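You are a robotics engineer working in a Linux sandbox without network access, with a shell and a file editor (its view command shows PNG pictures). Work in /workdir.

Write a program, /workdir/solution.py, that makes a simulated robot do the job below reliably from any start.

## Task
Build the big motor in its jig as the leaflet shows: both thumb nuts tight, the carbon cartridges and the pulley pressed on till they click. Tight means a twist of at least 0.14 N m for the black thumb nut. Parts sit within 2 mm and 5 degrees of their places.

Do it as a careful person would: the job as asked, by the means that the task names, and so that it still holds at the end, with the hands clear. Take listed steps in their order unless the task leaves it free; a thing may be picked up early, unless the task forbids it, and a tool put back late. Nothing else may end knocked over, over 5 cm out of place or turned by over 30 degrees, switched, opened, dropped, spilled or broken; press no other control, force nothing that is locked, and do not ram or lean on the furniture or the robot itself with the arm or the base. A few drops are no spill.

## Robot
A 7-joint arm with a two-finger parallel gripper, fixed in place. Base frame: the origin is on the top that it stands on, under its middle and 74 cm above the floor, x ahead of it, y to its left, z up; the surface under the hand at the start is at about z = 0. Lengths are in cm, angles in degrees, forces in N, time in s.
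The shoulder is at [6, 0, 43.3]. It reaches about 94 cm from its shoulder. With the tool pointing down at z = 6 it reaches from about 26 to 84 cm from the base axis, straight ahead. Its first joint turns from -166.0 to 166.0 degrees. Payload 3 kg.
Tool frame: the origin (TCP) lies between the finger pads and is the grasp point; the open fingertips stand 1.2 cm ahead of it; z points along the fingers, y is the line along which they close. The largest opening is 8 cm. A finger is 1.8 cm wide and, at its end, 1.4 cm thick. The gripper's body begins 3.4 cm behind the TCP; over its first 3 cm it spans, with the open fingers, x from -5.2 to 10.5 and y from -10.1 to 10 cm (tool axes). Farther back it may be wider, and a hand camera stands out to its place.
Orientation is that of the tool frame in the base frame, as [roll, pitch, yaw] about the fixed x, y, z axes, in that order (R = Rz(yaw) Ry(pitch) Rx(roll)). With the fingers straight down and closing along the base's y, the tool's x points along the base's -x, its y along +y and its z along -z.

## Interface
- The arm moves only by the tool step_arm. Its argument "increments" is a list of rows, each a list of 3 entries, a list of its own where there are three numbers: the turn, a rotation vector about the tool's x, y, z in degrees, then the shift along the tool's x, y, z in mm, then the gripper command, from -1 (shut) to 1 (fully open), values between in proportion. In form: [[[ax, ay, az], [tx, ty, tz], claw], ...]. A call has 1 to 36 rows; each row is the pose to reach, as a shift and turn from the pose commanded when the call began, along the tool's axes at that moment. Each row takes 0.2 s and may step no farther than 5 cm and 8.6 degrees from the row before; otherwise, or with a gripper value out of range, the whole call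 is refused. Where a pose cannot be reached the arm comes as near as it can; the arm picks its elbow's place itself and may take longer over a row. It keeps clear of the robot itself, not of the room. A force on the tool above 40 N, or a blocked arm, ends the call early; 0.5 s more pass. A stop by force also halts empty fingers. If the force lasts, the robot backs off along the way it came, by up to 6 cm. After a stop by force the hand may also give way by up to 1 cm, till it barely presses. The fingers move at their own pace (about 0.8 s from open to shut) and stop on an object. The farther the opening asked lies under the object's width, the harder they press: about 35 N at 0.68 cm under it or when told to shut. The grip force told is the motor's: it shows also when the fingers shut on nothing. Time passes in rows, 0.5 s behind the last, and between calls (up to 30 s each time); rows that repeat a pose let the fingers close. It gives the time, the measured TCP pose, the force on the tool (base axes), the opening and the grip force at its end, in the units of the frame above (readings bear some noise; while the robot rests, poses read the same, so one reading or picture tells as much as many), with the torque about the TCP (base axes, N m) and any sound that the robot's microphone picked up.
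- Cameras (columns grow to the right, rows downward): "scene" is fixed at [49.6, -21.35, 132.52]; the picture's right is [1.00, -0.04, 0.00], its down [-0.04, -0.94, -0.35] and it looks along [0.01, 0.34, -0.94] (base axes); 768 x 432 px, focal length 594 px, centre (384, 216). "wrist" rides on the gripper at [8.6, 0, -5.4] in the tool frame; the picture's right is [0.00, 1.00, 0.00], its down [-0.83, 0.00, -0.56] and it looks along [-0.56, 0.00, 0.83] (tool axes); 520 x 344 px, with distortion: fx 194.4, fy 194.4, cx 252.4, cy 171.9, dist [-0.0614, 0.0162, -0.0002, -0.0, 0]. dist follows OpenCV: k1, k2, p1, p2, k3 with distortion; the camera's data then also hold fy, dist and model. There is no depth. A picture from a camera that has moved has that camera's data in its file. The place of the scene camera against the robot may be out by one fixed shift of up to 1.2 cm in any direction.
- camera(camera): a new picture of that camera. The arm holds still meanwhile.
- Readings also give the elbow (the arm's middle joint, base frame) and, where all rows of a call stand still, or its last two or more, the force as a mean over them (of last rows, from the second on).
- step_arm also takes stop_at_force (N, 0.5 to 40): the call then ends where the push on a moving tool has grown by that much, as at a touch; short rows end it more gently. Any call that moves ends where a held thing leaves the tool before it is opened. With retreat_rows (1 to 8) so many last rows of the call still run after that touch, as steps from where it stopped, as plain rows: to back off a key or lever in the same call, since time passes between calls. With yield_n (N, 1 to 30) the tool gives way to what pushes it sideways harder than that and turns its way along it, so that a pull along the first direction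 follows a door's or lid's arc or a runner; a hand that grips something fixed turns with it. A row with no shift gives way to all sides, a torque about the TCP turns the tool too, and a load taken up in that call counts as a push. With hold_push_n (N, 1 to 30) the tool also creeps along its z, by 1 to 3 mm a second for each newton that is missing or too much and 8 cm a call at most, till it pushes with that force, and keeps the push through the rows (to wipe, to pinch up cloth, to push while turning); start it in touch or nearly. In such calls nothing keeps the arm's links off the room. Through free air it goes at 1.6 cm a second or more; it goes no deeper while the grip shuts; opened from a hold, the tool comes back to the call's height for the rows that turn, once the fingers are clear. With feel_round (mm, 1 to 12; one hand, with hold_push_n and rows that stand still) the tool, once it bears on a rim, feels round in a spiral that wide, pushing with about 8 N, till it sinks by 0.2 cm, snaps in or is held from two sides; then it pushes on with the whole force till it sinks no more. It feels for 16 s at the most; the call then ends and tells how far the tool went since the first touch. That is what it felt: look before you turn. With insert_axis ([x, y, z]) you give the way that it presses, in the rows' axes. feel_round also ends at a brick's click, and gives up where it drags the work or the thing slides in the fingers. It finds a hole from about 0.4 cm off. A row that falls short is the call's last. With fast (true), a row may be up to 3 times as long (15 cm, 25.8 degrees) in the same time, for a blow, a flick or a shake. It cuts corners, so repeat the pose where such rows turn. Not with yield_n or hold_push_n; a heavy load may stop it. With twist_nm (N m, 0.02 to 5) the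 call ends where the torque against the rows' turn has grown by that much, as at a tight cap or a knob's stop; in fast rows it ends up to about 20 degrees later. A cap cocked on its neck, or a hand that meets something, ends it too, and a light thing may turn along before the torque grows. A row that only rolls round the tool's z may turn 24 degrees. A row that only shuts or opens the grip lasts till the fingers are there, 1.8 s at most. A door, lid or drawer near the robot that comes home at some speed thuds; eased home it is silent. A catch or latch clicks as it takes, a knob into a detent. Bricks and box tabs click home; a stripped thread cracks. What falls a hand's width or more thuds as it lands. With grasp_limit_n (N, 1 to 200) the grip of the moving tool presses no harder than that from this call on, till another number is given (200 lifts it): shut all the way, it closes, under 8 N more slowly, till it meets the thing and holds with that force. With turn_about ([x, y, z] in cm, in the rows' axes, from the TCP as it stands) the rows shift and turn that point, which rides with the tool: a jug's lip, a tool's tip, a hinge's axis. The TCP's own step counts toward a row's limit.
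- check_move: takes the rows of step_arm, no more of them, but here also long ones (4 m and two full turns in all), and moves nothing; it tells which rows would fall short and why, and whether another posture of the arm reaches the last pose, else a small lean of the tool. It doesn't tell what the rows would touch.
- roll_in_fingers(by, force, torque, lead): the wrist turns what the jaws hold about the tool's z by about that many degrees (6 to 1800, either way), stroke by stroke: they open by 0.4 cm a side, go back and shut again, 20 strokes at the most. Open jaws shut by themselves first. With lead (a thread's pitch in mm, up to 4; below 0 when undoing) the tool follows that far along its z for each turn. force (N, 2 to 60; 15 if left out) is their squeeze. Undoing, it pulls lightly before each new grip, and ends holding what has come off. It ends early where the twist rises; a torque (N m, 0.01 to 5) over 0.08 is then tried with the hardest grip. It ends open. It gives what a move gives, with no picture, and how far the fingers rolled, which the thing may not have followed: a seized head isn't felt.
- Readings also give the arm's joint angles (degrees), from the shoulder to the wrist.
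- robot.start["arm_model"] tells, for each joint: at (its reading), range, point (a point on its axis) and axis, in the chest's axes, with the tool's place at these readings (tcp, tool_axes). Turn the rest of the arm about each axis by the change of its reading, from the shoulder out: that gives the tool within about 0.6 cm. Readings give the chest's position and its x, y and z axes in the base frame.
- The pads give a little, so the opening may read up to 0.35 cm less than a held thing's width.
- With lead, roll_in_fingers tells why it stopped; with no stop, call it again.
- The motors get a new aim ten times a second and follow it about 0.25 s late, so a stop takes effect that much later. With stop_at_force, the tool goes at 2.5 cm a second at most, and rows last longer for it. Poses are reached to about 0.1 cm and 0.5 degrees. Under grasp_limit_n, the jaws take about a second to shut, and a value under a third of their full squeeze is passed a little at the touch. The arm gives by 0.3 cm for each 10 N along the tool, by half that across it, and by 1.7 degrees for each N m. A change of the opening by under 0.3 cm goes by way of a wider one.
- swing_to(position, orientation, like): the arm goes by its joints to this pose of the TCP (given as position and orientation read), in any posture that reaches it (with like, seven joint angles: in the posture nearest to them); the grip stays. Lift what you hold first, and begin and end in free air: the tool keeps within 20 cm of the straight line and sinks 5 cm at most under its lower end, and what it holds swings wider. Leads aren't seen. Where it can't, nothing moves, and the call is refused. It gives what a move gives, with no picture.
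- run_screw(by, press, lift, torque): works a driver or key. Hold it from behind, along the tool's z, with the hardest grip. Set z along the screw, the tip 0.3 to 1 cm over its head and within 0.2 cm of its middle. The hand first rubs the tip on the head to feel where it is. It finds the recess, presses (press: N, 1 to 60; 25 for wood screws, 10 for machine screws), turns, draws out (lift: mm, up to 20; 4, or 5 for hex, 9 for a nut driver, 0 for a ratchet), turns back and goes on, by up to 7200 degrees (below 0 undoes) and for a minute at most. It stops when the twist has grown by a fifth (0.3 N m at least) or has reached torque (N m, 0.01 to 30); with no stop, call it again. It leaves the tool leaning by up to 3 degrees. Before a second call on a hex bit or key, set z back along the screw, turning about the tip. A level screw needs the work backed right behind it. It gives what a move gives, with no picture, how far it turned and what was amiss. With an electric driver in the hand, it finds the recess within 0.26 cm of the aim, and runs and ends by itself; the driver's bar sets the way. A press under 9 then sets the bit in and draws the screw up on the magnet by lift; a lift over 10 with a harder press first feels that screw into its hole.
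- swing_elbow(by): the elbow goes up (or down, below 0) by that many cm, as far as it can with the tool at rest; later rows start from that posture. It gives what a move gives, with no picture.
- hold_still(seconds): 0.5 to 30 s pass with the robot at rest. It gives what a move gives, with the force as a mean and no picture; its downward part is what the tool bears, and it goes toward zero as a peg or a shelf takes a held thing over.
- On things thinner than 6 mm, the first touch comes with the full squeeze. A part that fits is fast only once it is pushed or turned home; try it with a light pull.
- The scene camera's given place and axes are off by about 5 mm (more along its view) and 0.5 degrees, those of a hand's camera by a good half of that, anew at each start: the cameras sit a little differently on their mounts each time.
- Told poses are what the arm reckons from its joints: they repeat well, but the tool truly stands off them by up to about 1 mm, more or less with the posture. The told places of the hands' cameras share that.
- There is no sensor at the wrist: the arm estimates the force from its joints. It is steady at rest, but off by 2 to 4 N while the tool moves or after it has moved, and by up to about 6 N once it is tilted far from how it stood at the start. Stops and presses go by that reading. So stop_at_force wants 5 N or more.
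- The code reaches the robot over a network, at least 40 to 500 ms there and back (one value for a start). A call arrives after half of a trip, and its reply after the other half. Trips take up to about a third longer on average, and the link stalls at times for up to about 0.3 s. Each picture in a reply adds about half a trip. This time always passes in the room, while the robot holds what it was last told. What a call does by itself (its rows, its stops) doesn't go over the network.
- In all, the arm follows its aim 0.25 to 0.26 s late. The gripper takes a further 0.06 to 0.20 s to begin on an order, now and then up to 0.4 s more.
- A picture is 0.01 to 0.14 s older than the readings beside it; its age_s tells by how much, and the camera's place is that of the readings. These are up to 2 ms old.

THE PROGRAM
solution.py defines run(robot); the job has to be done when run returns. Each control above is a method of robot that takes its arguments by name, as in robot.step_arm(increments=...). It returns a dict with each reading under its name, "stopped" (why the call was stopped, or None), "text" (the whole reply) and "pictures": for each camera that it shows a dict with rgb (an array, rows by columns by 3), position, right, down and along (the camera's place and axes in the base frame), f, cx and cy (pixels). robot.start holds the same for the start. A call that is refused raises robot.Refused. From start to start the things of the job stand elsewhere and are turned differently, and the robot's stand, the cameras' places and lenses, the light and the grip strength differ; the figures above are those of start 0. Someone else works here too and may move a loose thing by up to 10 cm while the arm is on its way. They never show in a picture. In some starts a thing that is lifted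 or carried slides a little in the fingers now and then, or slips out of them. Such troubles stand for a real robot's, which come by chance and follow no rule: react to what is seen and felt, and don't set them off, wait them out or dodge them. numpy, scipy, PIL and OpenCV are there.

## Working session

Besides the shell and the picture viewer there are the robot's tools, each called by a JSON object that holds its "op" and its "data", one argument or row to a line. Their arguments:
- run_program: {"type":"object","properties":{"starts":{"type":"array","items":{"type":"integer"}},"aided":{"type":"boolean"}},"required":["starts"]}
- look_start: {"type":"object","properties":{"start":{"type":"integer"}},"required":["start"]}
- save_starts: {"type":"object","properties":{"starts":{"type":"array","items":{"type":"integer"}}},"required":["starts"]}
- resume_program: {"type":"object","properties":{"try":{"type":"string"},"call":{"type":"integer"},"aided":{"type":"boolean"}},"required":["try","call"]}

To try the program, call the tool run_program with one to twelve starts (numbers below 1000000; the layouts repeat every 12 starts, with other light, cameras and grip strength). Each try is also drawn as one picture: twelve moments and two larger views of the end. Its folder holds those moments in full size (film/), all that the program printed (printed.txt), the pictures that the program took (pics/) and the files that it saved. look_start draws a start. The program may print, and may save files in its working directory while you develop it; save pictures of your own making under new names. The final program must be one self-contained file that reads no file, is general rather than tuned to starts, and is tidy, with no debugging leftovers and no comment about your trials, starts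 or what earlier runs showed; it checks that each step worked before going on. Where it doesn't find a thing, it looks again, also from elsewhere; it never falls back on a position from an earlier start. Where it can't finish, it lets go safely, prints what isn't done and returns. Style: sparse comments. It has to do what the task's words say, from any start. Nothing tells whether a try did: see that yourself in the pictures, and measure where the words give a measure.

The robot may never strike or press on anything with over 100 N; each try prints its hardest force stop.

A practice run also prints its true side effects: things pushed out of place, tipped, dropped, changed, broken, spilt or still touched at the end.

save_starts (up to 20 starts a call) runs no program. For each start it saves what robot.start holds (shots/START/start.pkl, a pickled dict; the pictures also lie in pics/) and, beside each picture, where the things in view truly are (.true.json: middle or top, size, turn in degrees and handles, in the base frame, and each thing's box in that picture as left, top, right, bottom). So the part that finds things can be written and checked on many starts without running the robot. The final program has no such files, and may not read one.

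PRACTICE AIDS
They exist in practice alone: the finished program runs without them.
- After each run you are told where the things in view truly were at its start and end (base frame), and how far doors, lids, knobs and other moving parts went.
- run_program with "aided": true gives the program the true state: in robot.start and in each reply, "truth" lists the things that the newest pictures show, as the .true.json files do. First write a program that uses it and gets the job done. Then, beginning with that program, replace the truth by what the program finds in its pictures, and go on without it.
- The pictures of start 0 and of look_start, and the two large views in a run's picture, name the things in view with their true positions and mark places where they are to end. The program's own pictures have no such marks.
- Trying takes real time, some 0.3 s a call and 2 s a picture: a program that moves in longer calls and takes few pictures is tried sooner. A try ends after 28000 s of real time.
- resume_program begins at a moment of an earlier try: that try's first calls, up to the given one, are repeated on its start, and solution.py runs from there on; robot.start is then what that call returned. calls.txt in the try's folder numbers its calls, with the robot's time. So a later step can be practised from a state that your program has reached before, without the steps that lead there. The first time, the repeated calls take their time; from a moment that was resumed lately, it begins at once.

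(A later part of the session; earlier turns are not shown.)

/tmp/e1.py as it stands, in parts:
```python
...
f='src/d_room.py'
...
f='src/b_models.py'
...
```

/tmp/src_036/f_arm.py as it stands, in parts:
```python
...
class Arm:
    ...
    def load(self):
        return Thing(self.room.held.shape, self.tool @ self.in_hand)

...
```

{"op": "run_program", "data": {
  "starts": [132,133,134,135,136,137,138,139,140,141,142,143]
}}

```text
start 132: the program ran to its end; ended at 1181 s after 591 calls; force stops 0; side effects: none; picture: runs/037_start132/film.png
truly, at the start (base frame, cm): red pole piece middle [25.6, 30.2, 3.9], turned -120.0 degrees; blue pole piece middle [48.7, 18.0, 3.9], turned -174.0 degrees; ball bearing middle [33.5, 21.0, 3.0], turned 0.0 degrees; ball bearing middle [58.5, 21.0, 3.0], turned 0.0 degrees; armature middle [42.2, 44.2, 7.3], turned -89.0 degrees; steel motor housing middle [21.6, 40.0, 4.8], turned 43.0 degrees; brass spacer middle [25.6, 18.0, 2.6], turned -11.0 degrees; motor end plate middle [33.2, 37.3, 2.5], turned 56.0 degrees; white impeller middle [64.4, 45.8, 2.7], turned -91.0 degrees; black thumb nut middle [68.0, 15.2, 1.0], turned -94.0 degrees; black thumb nut middle [56.6, 45.6, 2.5], turned -115.0 degrees; carbon cartridge middle [56.4, 28.0, 3.3], turned -33.0 degrees; carbon cartridge middle [66.6, 41.2, 3.3], turned -4.0 degrees; brass pulley middle [84.2, 19.5, 0.7], turned -113.0 degrees; leaflet middle [40.0, 60.5, 13.3], turned 0.0 degrees; big motor board middle [46.0, 32.5, 2.6], turned 0.0 degrees
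truly, at the end (base frame, cm): steel motor housing middle [46.0, 25.5, 5.4], turned -7.0 degrees; motor end plate middle [46.1, 25.5, 9.1], turned -1.0 degrees; white impeller middle [46.0, 25.5, 11.0], turned -140.0 degrees; black thumb nut middle [49.3, 25.5, 10.1], turned 137.0 degrees; black thumb nut middle [42.7, 25.5, 10.1], turned 113.0 degrees; carbon cartridge middle [46.0, 23.4, 9.3], turned 7.0 degrees; brass pulley middle [46.0, 25.5, 12.6], turned -90.0 degrees; motor end bell middle [46.0, 25.5, 6.2], turned 0.0 degrees; big motor board middle [46.0, 32.5, 2.6], turned 0.0 degrees; leaflet middle [40.0, 60.5, 13.3], turned 0.0 degrees
first thumb nut tight: it stands against 0.35 N m.
second thumb nut tight: it stands against 0.30 N m.
The motor is built.

start 133: the program ran to its end; ended at 1216 s after 654 calls; force stops 0; side effects: none; picture: runs/037_start133/film.png
truly, at the start (base frame, cm): red pole piece middle [47.3, 7.0, 0.6], turned -3.0 degrees; blue pole piece middle [10.4, 22.3, 3.9], turned 165.0 degrees; ball bearing middle [33.5, 16.0, 3.0], turned 0.0 degrees; ball bearing middle [58.5, 16.0, 3.0], turned 0.0 degrees; armature middle [27.9, 33.4, 7.3], turned -147.0 degrees; steel motor housing middle [34.5, 8.1, 3.0], turned 43.0 degrees; brass spacer middle [37.9, 25.3, 2.6], turned -167.0 degrees; motor end plate middle [49.0, 33.5, 2.5], turned 165.0 degrees; white impeller middle [57.3, 8.5, 0.9], turned 135.0 degrees; black thumb nut middle [56.5, 40.7, 2.5], turned 79.0 degrees; black thumb nut middle [79.5, 24.2, 2.5], turned 32.0 degrees; carbon cartridge middle [40.8, 27.8, 3.3], turned 142.0 degrees; carbon cartridge middle [55.7, 22.3, 3.3], turned 23.0 degrees; brass pulley middle [73.9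, 36.4, 2.5], turned 97.0 degrees; motor end bell middle [46.0, 20.5, 6.2], turned 0.0 degrees; big motor board middle [46.0, 27.5, 2.6], turned 0.0 degrees
truly, at the end (base frame, cm): steel motor housing middle [46.0, 20.5, 5.4], turned 44.0 degrees; motor end plate middle [46.1, 20.4, 9.1], turned 0.0 degrees; white impeller middle [46.1, 20.5, 11.0], turned 106.0 degrees; black thumb nut middle [42.7, 20.5, 10.1], turned -61.0 degrees; black thumb nut middle [49.3, 20.5, 10.1], turned -48.0 degrees; carbon cartridge middle [46.1, 18.4, 9.3], turned 64.0 degrees; brass pulley middle [46.1, 20.5, 12.6], turned 97.0 degrees; motor end bell middle [46.0, 20.5, 6.2], turned 0.0 degrees; big motor board middle [46.0, 27.5, 2.6], turned 0.0 degrees; leaflet middle [43.4, 56.4, 13.3], turned 0.0 degrees
first thumb nut tight: it stands against 0.30 N m.
second thumb nut tight: it stands against 0.41 N m.
The motor is built.

start 134: the program ran to its end; ended at 1111 s after 617 calls; force stops 1, the hardest at 40 N; side effects: none; picture: runs/037_start134/film.png
truly, at the start (base frame, cm): red pole piece middle [43.2, 25.4, 3.9], turned -3.0 degrees; ball bearing middle [38.5, 11.0, 3.0], turned 0.0 degrees; ball bearing middle [63.5, 11.0, 3.0], turned 0.0 degrees; armature middle [63.0, 4.5, 5.5], turned 79.0 degrees; steel motor housing middle [30.2, 11.4, 4.8], turned -44.0 degrees; brass spacer middle [50.7, 3.4, 0.8], turned 82.0 degrees; motor end plate middle [59.6, 28.9, 2.5], turned 2.0 degrees; white impeller middle [74.8, 14.3, 2.7], turned -41.0 degrees; black thumb nut middle [42.0, 3.5, 0.7], turned -108.0 degrees; black thumb nut middle [86.8, 14.4, 2.5], turned -23.0 degrees; carbon cartridge middle [48.4, 9.5, 3.3],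 turned 78.0 degrees; carbon cartridge middle [58.0, 9.1, 3.3], turned -105.0 degrees; brass pulley middle [46.5, 4.1, 0.7], turned 10.0 degrees; motor end bell middle [51.0, 15.5, 6.2], turned 0.0 degrees; big motor board middle [51.0, 22.5, 2.6], turned 0.0 degrees; leaflet middle [44.5, 51.0, 13.3], turned 0.0 degrees
truly, at the end (base frame, cm): steel motor housing middle [51.0, 15.5, 5.4], turned -24.0 degrees; motor end plate middle [51.0, 15.5, 9.1], turned 0.0 degrees; white impeller middle [51.0, 15.5, 11.0], turned -62.0 degrees; black thumb nut middle [47.7, 15.5, 10.1], turned 155.0 degrees; black thumb nut middle [54.3, 15.5, 10.1], turned -94.0 degrees; carbon cartridge middle [51.0, 13.5, 9.3], turned -105.0 degrees; brass pulley middle [51.0, 15.5, 12.6], turned 0.0 degrees; motor end bell middle [51.0, 15.5, 6.2], turned 0.0 degrees; big motor board middle [51.0, 22.5, 2.6], turned 0.0 degrees; leaflet middle [44.5, 51.0, 13.3], turned 0.0 degrees
first thumb nut tight: it stands against 0.23 N m.
second thumb nut tight: it stands against 0.23 N m.
The motor is built.

start 135: the program ran to its end; ended at 960 s after 709 calls; force stops 0; side effects: none; picture: runs/037_start135/film.png
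truly, at the start (base frame, cm): red pole piece middle [38.0, 7.4, 2.1], turned 147.0 degrees; blue pole piece middle [32.8, 30.1, 3.9], turned 62.0 degrees; ball bearing middle [38.5, 16.0, 3.0], turned 0.0 degrees; ball bearing middle [63.5, 16.0, 3.0], turned 0.0 degrees; armature middle [16.6, 31.0, 7.3], turned 44.0 degrees; steel motor housing middle [40.8, 34.7, 4.8], turned 82.0 degrees; brass spacer middle [23.4, 9.9, 0.8], turned 98.0 degrees; motor end plate middle [78.7, 37.7, 2.5], turned 46.0 degrees; white impeller middle [86.6, 23.2, 2.7], turned 145.0 degrees; black thumb nut middle [71.9, 19.0, 2.5], turned 42.0 degrees; black thumb nut middle [85.0, 13.2, 2.5], turned -2.0 degrees; carbon cartridge middle [50.4, 15.2, 3.3], turned 155.0 degrees; carbon cartridge middle [80.1, 22.8, 3.3], turned 96.0 degrees; brass pulley middle [50.7, 7.6, 0.7], turned 43.0 degrees; leaflet middle [42.3, 54.9, 13.3], turned 0.0 degrees; big motor board middle [51.0, 27.5, 2.6], turned 0.0 degrees
truly, at the end (base frame, cm): blue pole piece middle [51.1, 18.9, 4.9], turned 2.0 degrees; ball bearing middle [38.5, 16.0, 3.0], turned 0.0 degrees; armature middle [51.0, 20.5, 7.5], turned 2.0 degrees; steel motor housing middle [40.8, 34.7, 4.8], turned 82.0 degrees; brass spacer middle [15.4, 6.4, 0.8], turned 99.0 degrees; motor end plate middle [78.7, 37.7, 2.5], turned 46.0 degrees; white impeller middle [86.6, 23.2, 2.7], turned 145.0 degrees; black thumb nut middle [71.9, 19.0, 2.5], turned 42.0 degrees; black thumb nut middle [85.0, 13.2, 2.5], turned -2.0 degrees; carbon cartridge middle [50.4, 15.2, 3.3], turned 155.0 degrees; carbon cartridge middle [80.1, 22.8, 3.3], turned 96.0 degrees; brass pulley middle [50.7, 7.6, 0.7], turned 43.0 degrees; motor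 end bell middle [51.0, 20.5, 6.2], turned 0.0 degrees
spacer: the arm didn't get there (out of reach).
spacer: the arm didn't get there (out of reach).
spacer: the arm didn't get there (out of reach).
spacer: the arm didn't get there (out of reach).
spacer: the arm didn't get there (out of reach).
spacer: the arm didn't get there (out of reach).
spacer: the arm didn't get there (out of reach).
spacer: the arm didn't get there (out of reach).
Not done: spacer, housing, end plate, upper bearing, first thumb nut, second thumb nut, first thumb nut tight, second thumb nut tight, first carbon cartridge, second carbon cartridge, impeller, pulley

start 136: the program ran to its end; ended at 1185 s after 632 calls; force stops 0; side effects: none; picture: runs/037_start136/film.png
truly, at the start (base frame, cm): red pole piece middle [31.8, 19.7, 3.9], turned -21.0 degrees; blue pole piece middle [24.9, 30.7, 3.9], turned 24.0 degrees; ball bearing middle [38.5, 16.0, 3.0], turned 0.0 degrees; ball bearing middle [63.5, 16.0, 3.0], turned 0.0 degrees; armature middle [37.6, 30.5, 7.3], turned -155.0 degrees; steel motor housing middle [33.0, 8.8, 3.0], turned 174.0 degrees; brass spacer middle [45.3, 34.5, 2.6], turned 123.0 degrees; motor end plate middle [63.9, 33.8, 2.5], turned -87.0 degrees; white impeller middle [54.7, 9.2, 0.9], turned -18.0 degrees; black thumb nut middle [47.1, 29.9, 2.5], turned -150.0 degrees; black thumb nut middle [78.4, 7.9, 0.7], turned -158.0 degrees; carbon cartridge middle [52.1, 33.5, 3.3], turned -130.0 degrees; carbon cartridge middle [76.0, 35.5, 3.3], turned 30.0 degrees; brass pulley middle [80.8, 33.0, 2.5], turned 18.0 degrees; leaflet middle [45.0, 55.5, 13.3], turned 0.0 degrees; big motor board middle [51.0, 27.5, 2.6],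 turned 0.0 degrees
truly, at the end (base frame, cm): steel motor housing middle [51.0, 20.5, 5.4], turned -165.0 degrees; motor end plate middle [51.0, 20.4, 9.1], turned 180.0 degrees; white impeller middle [51.0, 20.4, 11.0], turned -68.0 degrees; black thumb nut middle [47.7, 20.5, 10.1], turned -165.0 degrees; black thumb nut middle [54.3, 20.5, 10.1], turned -128.0 degrees; carbon cartridge middle [51.0, 18.4, 9.3], turned 83.0 degrees; brass pulley middle [51.0, 20.4, 12.6], turned 62.0 degrees; motor end bell middle [51.0, 20.5, 6.2], turned 0.0 degrees; big motor board middle [51.0, 27.5, 2.6], turned 0.0 degrees; leaflet middle [45.0, 55.5, 13.3], turned 0.0 degrees
end plate: the end plate slipped out of the fingers.
first thumb nut tight: it stands against 0.30 N m.
second thumb nut tight: it stands against 0.26 N m.
The motor is built.

start 137: the program ran to its end; ended at 2005 s after 1257 calls; force stops 0; side effects: none; picture: runs/037_start137/film.png
truly, at the start (base frame, cm): red pole piece middle [23.4, 25.8, 3.9], turned 45.0 degrees; blue pole piece middle [43.4, 39.1, 3.9], turned 117.0 degrees; ball bearing middle [38.5, 21.0, 3.0], turned 0.0 degrees; ball bearing middle [63.5, 21.0, 3.0], turned 0.0 degrees; armature middle [27.0, 16.9, 7.3], turned 72.0 degrees; steel motor housing middle [21.9, 37.0, 4.8], turned 98.0 degrees; brass spacer middle [51.9, 19.3, 2.6], turned 164.0 degrees; motor end plate middle [73.0, 30.4, 2.5], turned -93.0 degrees; white impeller middle [86.9, 20.5, 2.7], turned -168.0 degrees; black thumb nut middle [56.5, 39.9, 2.5], turned 61.0 degrees; black thumb nut middle [56.2, 34.5, 2.5], turned -4.0 degrees; carbon cartridge middle [49.2, 44.8, 3.3], turned 46.0 degrees; carbon cartridge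 middle [47.4, 37.2, 3.3], turned 138.0 degrees; brass pulley middle [56.2, 16.8, 2.5], turned 71.0 degrees; leaflet middle [41.4, 60.3, 13.3], turned 1.0 degrees; motor end bell middle [51.0, 25.5, 6.2], turned 0.0 degrees
truly, at the end (base frame, cm): red pole piece middle [51.1, 27.1, 4.9], turned 3.0 degrees; blue pole piece middle [51.1, 24.0, 4.9], turned -1.0 degrees; ball bearing middle [51.4, 25.6, 4.0], turned -50.0 degrees; armature middle [43.7, 7.4, 5.5], turned 131.0 degrees; steel motor housing middle [22.0, 37.0, 4.8], turned 98.0 degrees; brass spacer middle [52.0, 19.3, 2.6], turned 164.0 degrees; motor end plate middle [73.1, 30.4, 2.5], turned -93.0 degrees; white impeller middle [87.0, 20.5, 2.7], turned -168.0 degrees; black thumb nut middle [56.6, 39.9, 2.5], turned 61.0 degrees; black thumb nut middle [56.3, 34.5, 2.5], turned -4.0 degrees; carbon cartridge middle [49.3, 44.8, 3.3], turned 46.0 degrees; carbon cartridge middle [47.5, 37.2, 3.3], turned 138.0 degrees; brass pulley middle [56.3, 16.8, 2.5], turned 71.0 degrees; motor end bell middle [51.1, 25.5, 6.2], turned 0.0 degrees; big motor board middle [51.1, 32.5, 2.6], turned 0.0 degrees
lower bearing: the ball bearing slipped out of the fingers.
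armature: the armature doesn't go in.
armature: the armature doesn't go in.
armature: the armature doesn't go in.
armature: the armature doesn't go in.
armature: the armature doesn't go in.
armature: the armature doesn't go in.
armature: the armature doesn't go in.
armature: the armature doesn't go in.
Not done: armature, spacer, housing, end plate, upper bearing, first thumb nut, second thumb nut, first thumb nut tight, second thumb nut tight, first carbon cartridge, second carbon cartridge, impeller, pulley

start 138: the program ran to its end; ended at 1246 s after 672 calls; force stops 0; side effects: none; picture: runs/037_start138/film.png
truly, at the start (base frame, cm): red pole piece middle [64.6, 15.0, 2.1], turned -47.0 degrees; blue pole piece middle [22.0, 11.5, 0.6], turned -15.0 degrees; ball bearing middle [38.5, 21.0, 3.0], turned 0.0 degrees; ball bearing middle [63.5, 21.0, 3.0], turned 0.0 degrees; armature middle [39.3, 13.5, 5.5], turned -167.0 degrees; steel motor housing middle [56.9, 11.3, 2.6], turned 0.0 degrees; brass spacer middle [17.4, 35.5, 2.6], turned 18.0 degrees; motor end plate middle [39.8, 35.7, 2.5], turned -172.0 degrees; white impeller middle [73.9, 45.5, 2.7], turned 17.0 degrees; black thumb nut middle [51.6, 33.8, 2.5], turned 0.0 degrees; black thumb nut middle [81.7, 15.1, 0.7], turned 4.0 degrees; carbon cartridge middle [53.7, 39.6, 3.3], turned 74.0 degrees; carbon cartridge middle [66.4, 31.8, 3.3], turned 127.0 degrees; brass pulley middle [58.4, 35.6, 2.5], turned 169.0 degrees; motor end bell middle [51.0, 25.5, 6.2], turned 0.0 degrees; big motor board middle [51.0, 32.5, 2.6], turned 0.0 degrees
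truly, at the end (base frame, cm): steel motor housing middle [51.0, 25.5, 5.4], turned 171.0 degrees; motor end plate middle [51.0, 25.5, 9.1], turned -180.0 degrees; white impeller middle [51.0, 25.5, 11.0], turned 25.0 degrees; black thumb nut middle [47.7, 25.5, 10.1], turned 86.0 degrees; black thumb nut middle [54.3, 25.5, 10.1], turned -105.0 degrees; carbon cartridge middle [51.0, 23.4, 9.3], turned 147.0 degrees; brass pulley middle [51.0, 25.5, 12.6], turned 149.0 degrees; motor end bell middle [51.0, 25.5, 6.2], turned 0.0 degrees; big motor board middle [51.0, 32.5, 2.6], turned 0.0 degrees; leaflet middle [45.0, 60.5, 13.3], turned 0.0 degrees
first thumb nut tight: it stands against 0.27 N m.
second thumb nut tight: it stands against 0.21 N m.
The motor is built.

start 139: the program ran to its end; ended at 1323 s after 607 calls; force stops 0; side effects: none; picture: runs/037_start139/film.png
truly, at the start (base frame, cm): red pole piece middle [18.1, 28.8, 3.9], turned -62.0 degrees; blue pole piece middle [32.2, 14.0, 2.1], turned 136.0 degrees; ball bearing middle [38.5, 21.0, 3.0], turned 0.0 degrees; ball bearing middle [63.5, 21.0, 3.0], turned 0.0 degrees; armature middle [23.8, 24.6, 7.3], turned 177.0 degrees; steel motor housing middle [46.7, 39.1, 4.8], turned 135.0 degrees; brass spacer middle [40.9, 39.7, 2.6], turned -77.0 degrees; motor end plate middle [72.7, 39.4, 2.5], turned -55.0 degrees; white impeller middle [74.0, 11.2, 0.9], turned -83.0 degrees; black thumb nut middle [73.7, 25.3, 2.5], turned -70.0 degrees; black thumb nut middle [64.7, 41.7, 2.5], turned 74.0 degrees; carbon cartridge middle [59.6, 24.9, 3.3], turned -119.0 degrees; carbon cartridge middle [80.8, 36.9, 3.3], turned -170.0 degrees; brass pulley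 middle [57.4, 12.9, 0.7], turned -147.0 degrees; leaflet middle [44.2, 60.5, 13.3], turned 2.0 degrees; big motor board middle [51.0, 32.5, 2.6], turned 0.0 degrees
truly, at the end (base frame, cm): steel motor housing middle [51.0, 25.5, 5.4], turned 104.0 degrees; motor end plate middle [51.0, 25.5, 9.1], turned 180.0 degrees; white impeller middle [51.0, 25.5, 11.0], turned -102.0 degrees; black thumb nut middle [54.3, 25.5, 10.1], turned -163.0 degrees; black thumb nut middle [47.7, 25.5, 10.1], turned -72.0 degrees; carbon cartridge middle [51.0, 23.4, 9.3], turned -109.0 degrees; brass pulley middle [51.0, 25.5, 12.6], turned -137.0 degrees; motor end bell middle [51.0, 25.5, 6.2], turned 0.0 degrees; big motor board middle [51.0, 32.5, 2.6], turned 0.0 degrees; leaflet middle [44.2, 60.5, 13.3], turned 2.0 degrees
first thumb nut tight: it stands against 0.25 N m.
second thumb nut tight: it stands against 0.21 N m.
The motor is built.

start 140: the program ran to its end; ended at 1502 s after 710 calls; force stops 0; side effects: none; picture: runs/037_start140/film.png
truly, at the start (base frame, cm): red pole piece middle [29.5, -6.9, 1.5], turned -134.0 degrees; blue pole piece middle [45.0, -19.5, 3.9], turned 179.0 degrees; ball bearing middle [35.0, -5.3, 3.0], turned -45.0 degrees; ball bearing middle [52.7, -23.0, 3.0], turned -45.0 degrees; armature middle [29.5, 20.2, 7.3], turned -140.0 degrees; steel motor housing middle [41.3, 9.9, 4.8], turned -2.0 degrees; brass spacer middle [28.1, 7.3, 2.6], turned -140.0 degrees; motor end plate middle [58.1, -9.4, 2.5], turned -135.0 degrees; white impeller middle [52.3, -4.7, 2.7], turned -27.0 degrees; black thumb nut middle [62.3, -38.4, 2.5], turned -136.0 degrees; black thumb nut middle [68.7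, -2.1, 2.5], turned -22.0 degrees; carbon cartridge middle [64.1, -11.8, 3.3], turned -152.0 degrees; carbon cartridge middle [76.2, -26.2, 3.3], turned 13.0 degrees; brass pulley middle [78.1, -34.2, 0.7], turned -40.0 degrees
truly, at the end (base frame, cm): steel motor housing middle [47.0, -11.0, 5.4], turned -46.0 degrees; motor end plate middle [47.1, -11.0, 9.1], turned 134.0 degrees; white impeller middle [47.1, -11.0, 11.0], turned 62.0 degrees; black thumb nut middle [49.4, -13.3, 10.1], turned 153.0 degrees; black thumb nut middle [44.7, -8.6, 10.1], turned -167.0 degrees; carbon cartridge middle [45.6, -12.4, 9.3], turned 37.0 degrees; brass pulley middle [47.1, -11.0, 12.6], turned 45.0 degrees; motor end bell middle [47.0, -11.0, 6.2], turned -45.0 degrees; big motor board middle [52.0, -6.0, 2.6], turned -45.0 degrees; leaflet middle [62.9, 22.8, 13.3], turned -44.0 degrees
first thumb nut tight: it stands against 0.38 N m.
second thumb nut tight: it stands against 0.30 N m.
The motor is built.

start 141: the program ran to its end; ended at 1129 s after 673 calls; force stops 0; side effects: none; picture: runs/037_start141/film.png
truly, at the start (base frame, cm): red pole piece middle [26.7, 8.8, 3.9], turned -70.0 degrees; blue pole piece middle [42.6, -1.0, 3.9], turned 55.0 degrees; ball bearing middle [35.0, -5.3, 3.0], turned -45.0 degrees; ball bearing middle [52.7, -23.0, 3.0], turned -45.0 degrees; armature middle [40.3, 11.7, 7.3], turned 117.0 degrees; steel motor housing middle [54.3, -1.8, 4.8], turned 45.0 degrees; brass spacer middle [30.0, 19.7, 2.6], turned 140.0 degrees; motor end plate middle [69.6, -26.7, 3.1], turned -59.0 degrees; white impeller middle [42.5, -17.2, 2.7], turned 74.0 degrees; black thumb nut middle [75.1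, -32.7, 2.5], turned 163.0 degrees; black thumb nut middle [54.4, -37.8, 0.7], turned -75.0 degrees; carbon cartridge middle [54.7, -14.3, 3.3], turned -159.0 degrees; carbon cartridge middle [57.6, -23.2, 3.3], turned 77.0 degrees; brass pulley middle [79.7, -21.0, 2.5], turned -40.0 degrees; motor end bell middle [47.0, -11.0, 6.2], turned -45.0 degrees; big motor board middle [52.0, -6.0, 2.6], turned -45.0 degrees
truly, at the end (base frame, cm): steel motor housing middle [47.0, -11.0, 5.4], turned 27.0 degrees; motor end plate middle [47.0, -11.0, 9.1], turned -45.0 degrees; white impeller middle [47.0, -11.0, 11.0], turned 22.0 degrees; black thumb nut middle [49.3, -13.3, 10.1], turned 64.0 degrees; black thumb nut middle [44.7, -8.6, 10.1], turned -175.0 degrees; carbon cartridge middle [48.4, -9.6, 9.3], turned 156.0 degrees; carbon cartridge middle [45.6, -12.4, 9.3], turned 102.0 degrees; brass pulley middle [47.0, -11.0, 12.6], turned -35.0 degrees; motor end bell middle [47.0, -11.0, 6.2], turned -45.0 degrees; big motor board middle [52.0, -6.0, 2.6], turned -45.0 degrees; leaflet middle [66.2, 18.6, 13.3], turned -44.0 degrees
first thumb nut tight: it stands against 0.29 N m.
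second thumb nut tight: it stands against 0.33 N m.
The motor is built.

start 142: the program ran to its end; ended at 1155 s after 666 calls; force stops 0; side effects: none; picture: runs/037_start142/film.png
truly, at the start (base frame, cm): red pole piece middle [26.0, 36.7, 3.9], turned -11.0 degrees; blue pole piece middle [26.2, 29.0, 3.9], turned -167.0 degrees; ball bearing middle [33.5, 21.0, 3.0], turned 0.0 degrees; ball bearing middle [58.5, 21.0, 3.0], turned 0.0 degrees; armature middle [35.7, 39.9, 7.3], turned 95.0 degrees; steel motor housing middle [48.9, 42.9, 4.8], turned -63.0 degrees; brass spacer middle [37.3, 27.6, 2.6], turned -67.0 degrees; motor end plate middle [72.3, 34.7, 2.5], turned 88.0 degrees; white impeller middle [46.4, 31.9, 2.7], turned 176.0 degrees; black thumb nut middle [61.0, 17.4, 2.5], turned -103.0 degrees; black thumb nut middle [84.4, 22.7, 0.7], turned -156.0 degrees; carbon cartridge middle [41.9, 43.3, 3.3], turned -68.0 degrees; carbon cartridge middle [80.3, 20.7, 3.3], turned -162.0 degrees; brass pulley middle [67.3, 15.1, 0.7], turned -116.0 degrees; leaflet middle [40.0, 60.5, 13.3], turned 0.0 degrees; big motor board middle [46.0, 32.5, 2.6], turned 0.0 degrees
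truly, at the end (base frame, cm): steel motor housing middle [46.0, 25.5, 5.4], turned -86.0 degrees; motor end plate middle [46.1, 25.5, 9.1], turned 0.0 degrees; white impeller middle [46.1, 25.5, 11.0], turned 117.0 degrees; black thumb nut middle [42.7, 25.5, 10.1], turned -162.0 degrees; black thumb nut middle [49.3, 25.5, 10.1], turned 165.0 degrees; carbon cartridge middle [46.1, 23.4, 9.3], turned -132.0 degrees; brass pulley middle [46.1, 25.5, 12.6], turned -126.0 degrees; motor end bell middle [46.0, 25.5, 6.2], turned 0.0 degrees; big motor board middle [46.0, 32.5, 2.6], turned 0.0 degrees; leaflet middle [40.0, 60.5, 13.3], turned 0.0 degrees
first thumb nut tight: it stands against 0.29 N m.
second thumb nut tight: it stands against 0.23 N m.
The motor is built.

start 143: the program ran to its end; ended at 1160 s after 600 calls; force stops 0; side effects: none; picture: runs/037_start143/film.png
truly, at the start (base frame, cm): red pole piece middle [28.6, 12.0, 3.9], turned 6.0 degrees; blue pole piece middle [38.3, 28.6, 3.9], turned 143.0 degrees; ball bearing middle [38.5, 11.0, 3.0], turned 0.0 degrees; ball bearing middle [63.5, 11.0, 3.0], turned 0.0 degrees; armature middle [33.2, 0.3, 2.2], turned 140.0 degrees; steel motor housing middle [26.7, 22.3, 4.8], turned -124.0 degrees; brass spacer middle [19.1, 25.6, 2.6], turned 127.0 degrees; motor end plate middle [56.3, 33.8, 2.5], turned 176.0 degrees; white impeller middle [86.9, 18.1, 2.7], turned -127.0 degrees; black thumb nut middle [58.9, 14.9, 2.5], turned 36.0 degrees; black thumb nut middle [45.9, 4.9, 0.7], turned -64.0 degrees; carbon cartridge middle [44.2, 12.7, 3.3], turned 1.0 degrees; carbon cartridge middle [78.3, 23.4, 3.3], turned -98.0 degrees; brass pulley middle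 [63.3, 4.1, 0.7], turned 167.0 degrees; leaflet middle [40.6, 50.6, 13.3], turned 2.0 degrees; big motor board middle [51.0, 22.5, 2.6], turned 0.0 degrees
truly, at the end (base frame, cm): steel motor housing middle [51.0, 15.5, 5.4], turned -154.0 degrees; motor end plate middle [51.1, 15.5, 9.1], turned -1.0 degrees; white impeller middle [51.1, 15.5, 11.0], turned -105.0 degrees; black thumb nut middle [47.7, 15.5, 10.1], turned -43.0 degrees; black thumb nut middle [54.3, 15.5, 10.1], turned 164.0 degrees; carbon cartridge middle [51.1, 13.4, 9.3], turned -70.0 degrees; brass pulley middle [51.1, 15.5, 12.6], turned 157.0 degrees; motor end bell middle [51.0, 15.5, 6.2], turned 0.0 degrees; big motor board middle [51.0, 22.5, 2.6], turned 0.0 degrees; leaflet middle [40.6, 50.6, 13.3], turned 2.0 degrees
upper bearing: the ball bearing slipped out of the fingers.
first thumb nut tight: it stands against 0.47 N m.
second thumb nut tight: it stands against 0.24 N m.
The motor is built.
```

View /workdir/runs/037_start137/film.png

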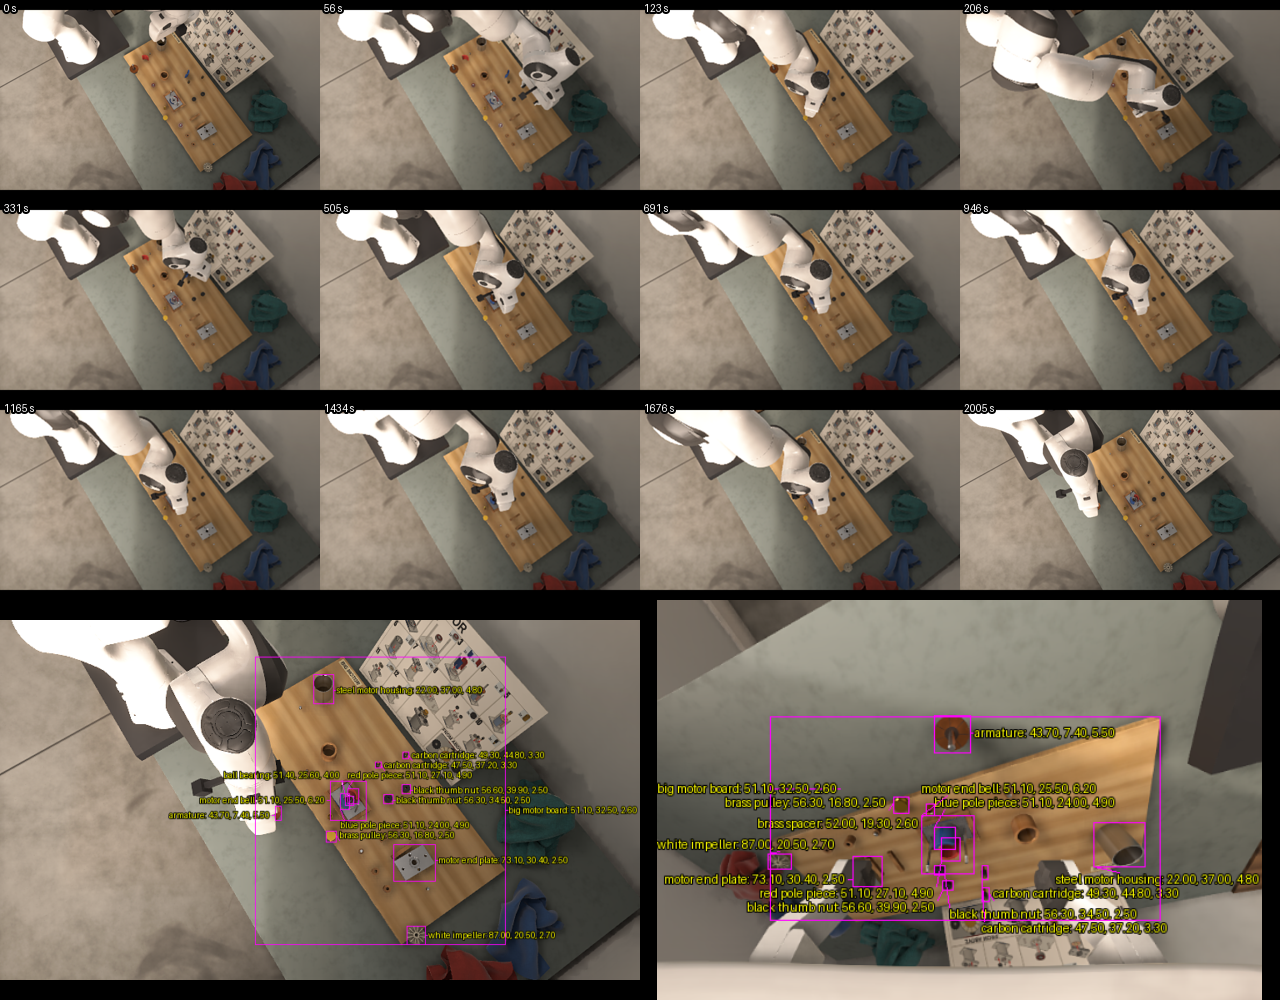

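View /workdir/runs/037_start135/film.png

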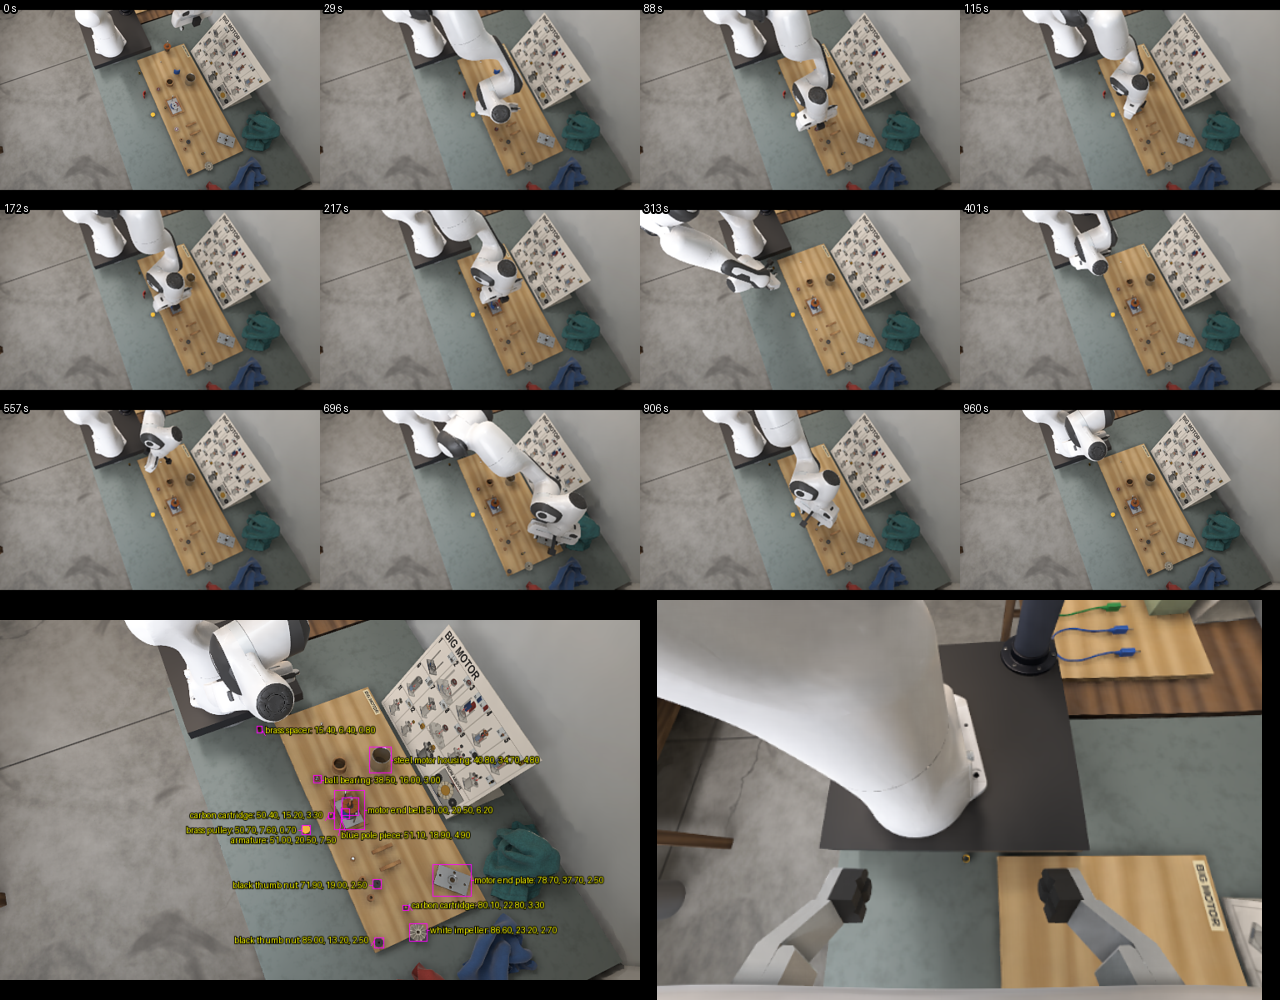

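```bash
cd /workdir; ls runs/037_start137 runs/037_start137/pics | head -30; sed -n 40,150p runs/037_start137/calls.txt | cut -c1-200
```

```text
runs/037_start137:
calls.txt
film
film.png
pics
printed.txt
solution.py

runs/037_start137/pics:
000_scene.json
000_scene.png
000_wrist.json
000_wrist.png
002_wrist.json
002_wrist.png
005_wrist.json
005_wrist.png
009_wrist.json
009_wrist.png
012_wrist.json
012_wrist.png
016_wrist.json
016_wrist.png
019_wrist.json
019_wrist.png
023_wrist.json
023_wrist.png
026_wrist.json
026_wrist.png
031_wrist.json
40 56.4 s camera
41 56.7 s check_move
42 58.5 s step_arm
43 58.7 s camera
44 58.9 s check_move
45 60.8 s step_arm
46 60.9 s camera
47 84.0 s check_move
48 87.9 s step_arm
49 88.0 s camera
50 89.0 s check_move
51 94.2 s step_arm
52 94.4 s camera
53 95.3 s check_move
54 98.2 s step_arm
55 98.3 s camera
56 102.3 s step_arm
57 102.4 s camera
58 105.2 s step_arm
59 107.1 s step_arm
60 109.1 s step_arm
61 110.1 s step_arm
62 113.2 s step_arm
63 113.3 s camera
64 115.6 s step_arm
65 116.6 s step_arm
66 121.4 s step_arm
67 123.0 s step_arm
68 124.3 s step_arm
69 125.3 s step_arm
70 127.2 s step_arm
71 127.3 s check_move
72 132.6 s step_arm
73 132.7 s camera
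74 132.9 s check_move
75 136.0 s step_arm
76 136.1 s camera
77 136.3 s check_move
78 139.4 s step_arm
79 139.5 s camera
80 139.8 s check_move
81 143.2 s step_arm
82 143.4 s camera
83 150.0 s check_move
84 150.2 s check_move
85 155.6 s step_arm
86 155.8 s camera
87 156.7 s check_move
88 161.2 s step_arm
89 161.3 s camera
90 162.8 s check_move
91 166.3 s step_arm
92 166.4 s camera
93 167.8 s check_move
94 172.6 s step_arm
95 172.8 s camera
96 173.0 s check_move
97 176.0 s step_arm
98 176.2 s camera
99 176.4 s check_move
100 179.4 s step_arm
101 179.6 s camera
102 179.8 s check_move
103 183.2 s step_arm
104 183.4 s camera
105 190.8 s check_move
106 194.9 s step_arm
107 195.1 s camera
108 195.9 s check_move
109 198.6 s step_arm
110 198.8 s camera
111 201.6 s check_move
112 206.3 s step_arm
113 206.4 s camera
114 206.9 s check_move
115 210.8 s step_arm
116 210.9 s camera
117 211.1 s check_move
118 214.4 s step_arm
119 214.5 s camera
120 215.2 s check_move
121 218.1 s step_arm
122 218.2 s camera
123 219.1 s check_move
124 224.2 s step_arm
125 224.3 s camera
126 225.3 s check_move
127 225.5 s check_move
128 225.6 s check_move
129 225.8 s check_move
130 225.9 s check_move
131 226.1 s check_move
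132 226.2 s check_move
133 226.3 s check_move
134 226.5 s check_move
135 226.6 s check_move
136 226.8 s check_move
137 226.9 s check_move
138 236.8 s step_arm
139 236.9 s camera
140 240.4 s step_arm
141 241.5 s step_arm
142 242.9 s step_arm
143 247.0 s step_arm
144 253.0 s swing_to
145 255.4 s step_arm
146 255.6 s camera
147 258.4 s step_arm
148 260.3 s step_arm
149 262.3 s step_arm
150 263.4 s step_arm
```

```bash
cd /workdir && ls runs/037_start137/pics/*wrist.png | sed 's/.*pics\///; s/_wrist.png//' | tr '\n' ' ' | cut -c1-400; sed -n 150,200p runs/037_start137/calls.txt | tr '\n' ';'; python3 - <<'E'
import cv2,numpy as np,json
ims=[]
for k in ['063','073','076','079','082','086','089','092','095','098','101','104']:
    im=cv2.imread(f'runs/037_start137/pics/{k}_wrist.png')
    c=im[72:272,152:352] if k!='063' else im[110:310,152:352]
    c=cv2.resize(c,(400,400),interpolation=cv2.INTER_CUBIC); cv2.putText(c,k,(5,25),0,.8,(0,255,255),2); ims.append(c)
cv2.imwrite('/tmp/m.png',np.vstack([np.hstack(ims[i:i+4]) for i in (0,4,8)]))
E
```

```text
000 002 005 009 012 016 019 023 026 031 034 037 041 044 048 051 054 058 062 065 068 075 088 091 094 098 1010 1013 1029 1032 103 1049 1056 1062 1065 1066 1069 1071 1077 107 1082 1099 1102 110 1117 1120 1140 1143 114 1160 1163 1179 117 1185 1191 1194 1195 1198 1200 1206 1209 120 1227 1230 1245 1248 124 1265 1268 1284 1287 128 1307 1313 131 135 138 141 145 148 163 171 177 181 190 207 210 214 217 219 
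150 263.4 s step_arm;151 266.2 s step_arm;152 266.4 s camera;153 268.7 s step_arm;154 272.5 s step_arm;155 272.7 s camera;156 275.1 s step_arm;157 276.1 s step_arm;158 277.1 s step_arm;159 278.2 s step_arm;160 279.3 s step_arm;161 280.3 s step_arm;162 281.8 s step_arm;163 281.9 s camera;164 284.3 s step_arm;165 285.6 s step_arm;166 286.4 s step_arm;167 287.6 s step_arm;168 288.4 s step_arm;169 290.1 s step_arm;170 291.1 s step_arm;171 292.2 s step_arm;172 293.2 s step_arm;173 295.7 s step_arm;174 296.7 s step_arm;175 297.8 s step_arm;176 299.0 s step_arm;177 300.1 s step_arm;178 301.9 s step_arm;179 302.1 s camera;180 302.4 s check_move;181 306.8 s step_arm;182 307.0 s camera;183 307.3 s check_move;184 313.8 s step_arm;185 314.0 s camera;186 314.3 s check_move;187 321.2 s step_arm;188 321.3 s camera;189 325.8 s step_arm;190 325.9 s camera;191 329.0 s step_arm;192 330.9 s step_arm;193 332.3 s step_arm;194 333.3 s step_arm;195 338.2 s step_arm;196 338.3 s camera;197 340.3 s step_arm;198 344.2 s step_arm;199 344.3 s camera;200 346.7 s step_arm;[ WARN:0@0.012] global loadsave.cpp:275 findDecoder imread_('runs/037_start137/pics/063_wrist.png'): can't open/read file: check file path/integrity
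Traceback (most recent call last):
  File "<stdin>", line 5, in <module>
TypeError: 'NoneType' object is not subscriptable
```

View /tmp/m.png

```text
The path /tmp/m.png does not exist. Please provide a valid path.
```

```bash
cd /workdir && cat > dev/pics.py <<'E'
import cv2,numpy as np,json,glob,re,sys
def index(d):
    calls=[int(l.split()[0]) for l in open(d+'/calls.txt') if l.strip().endswith('camera')]
    fs=sorted(glob.glob(d+'/pics/*_wrist.png'),key=lambda f:int(re.findall(r'(\d+)_wrist',f)[0]))[1:]
    return dict(zip(calls,fs))
def crop(f,P,half=45,size=400):
    j=json.load(open(f[:-3]+'json')); im=cv2.imread(f)
    q=np.array(P)-j['position']; z=q@j['along']
    u,v=j['cx']+j['f']*(q@j['right'])/z, j['cy']+j['f']*(q@j['down'])/z
    return cv2.resize(cv2.getRectSubPix(im,(2*half,2*half),(float(np.clip(u,0,519)),float(np.clip(v,0,343)))),(size,size),interpolation=cv2.INTER_CUBIC)
if __name__=='__main__':
    d=sys.argv[1]; P=eval(sys.argv[2]); half=int(sys.argv[3]); ix=index(d); ims=[]
    for k in sys.argv[4:]:
        c=crop(ix[int(k)],P,half,320); cv2.putText(c,k,(5,25),0,.8,(0,255,255),2); ims.append(c)
    while len(ims)%4: ims.append(ims[0]*0)
    cv2.imwrite('/tmp/m.png',np.vstack([np.hstack(ims[i:i+4]) for i in range(0,len(ims),4)]))
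E
python3 dev/pics.py runs/037_start137 "[51,25.5,3.5]" 50 63 73 76 79 82 95 98 101 104 152 155 163 179 182 185 196
```

```text
(no output)
```

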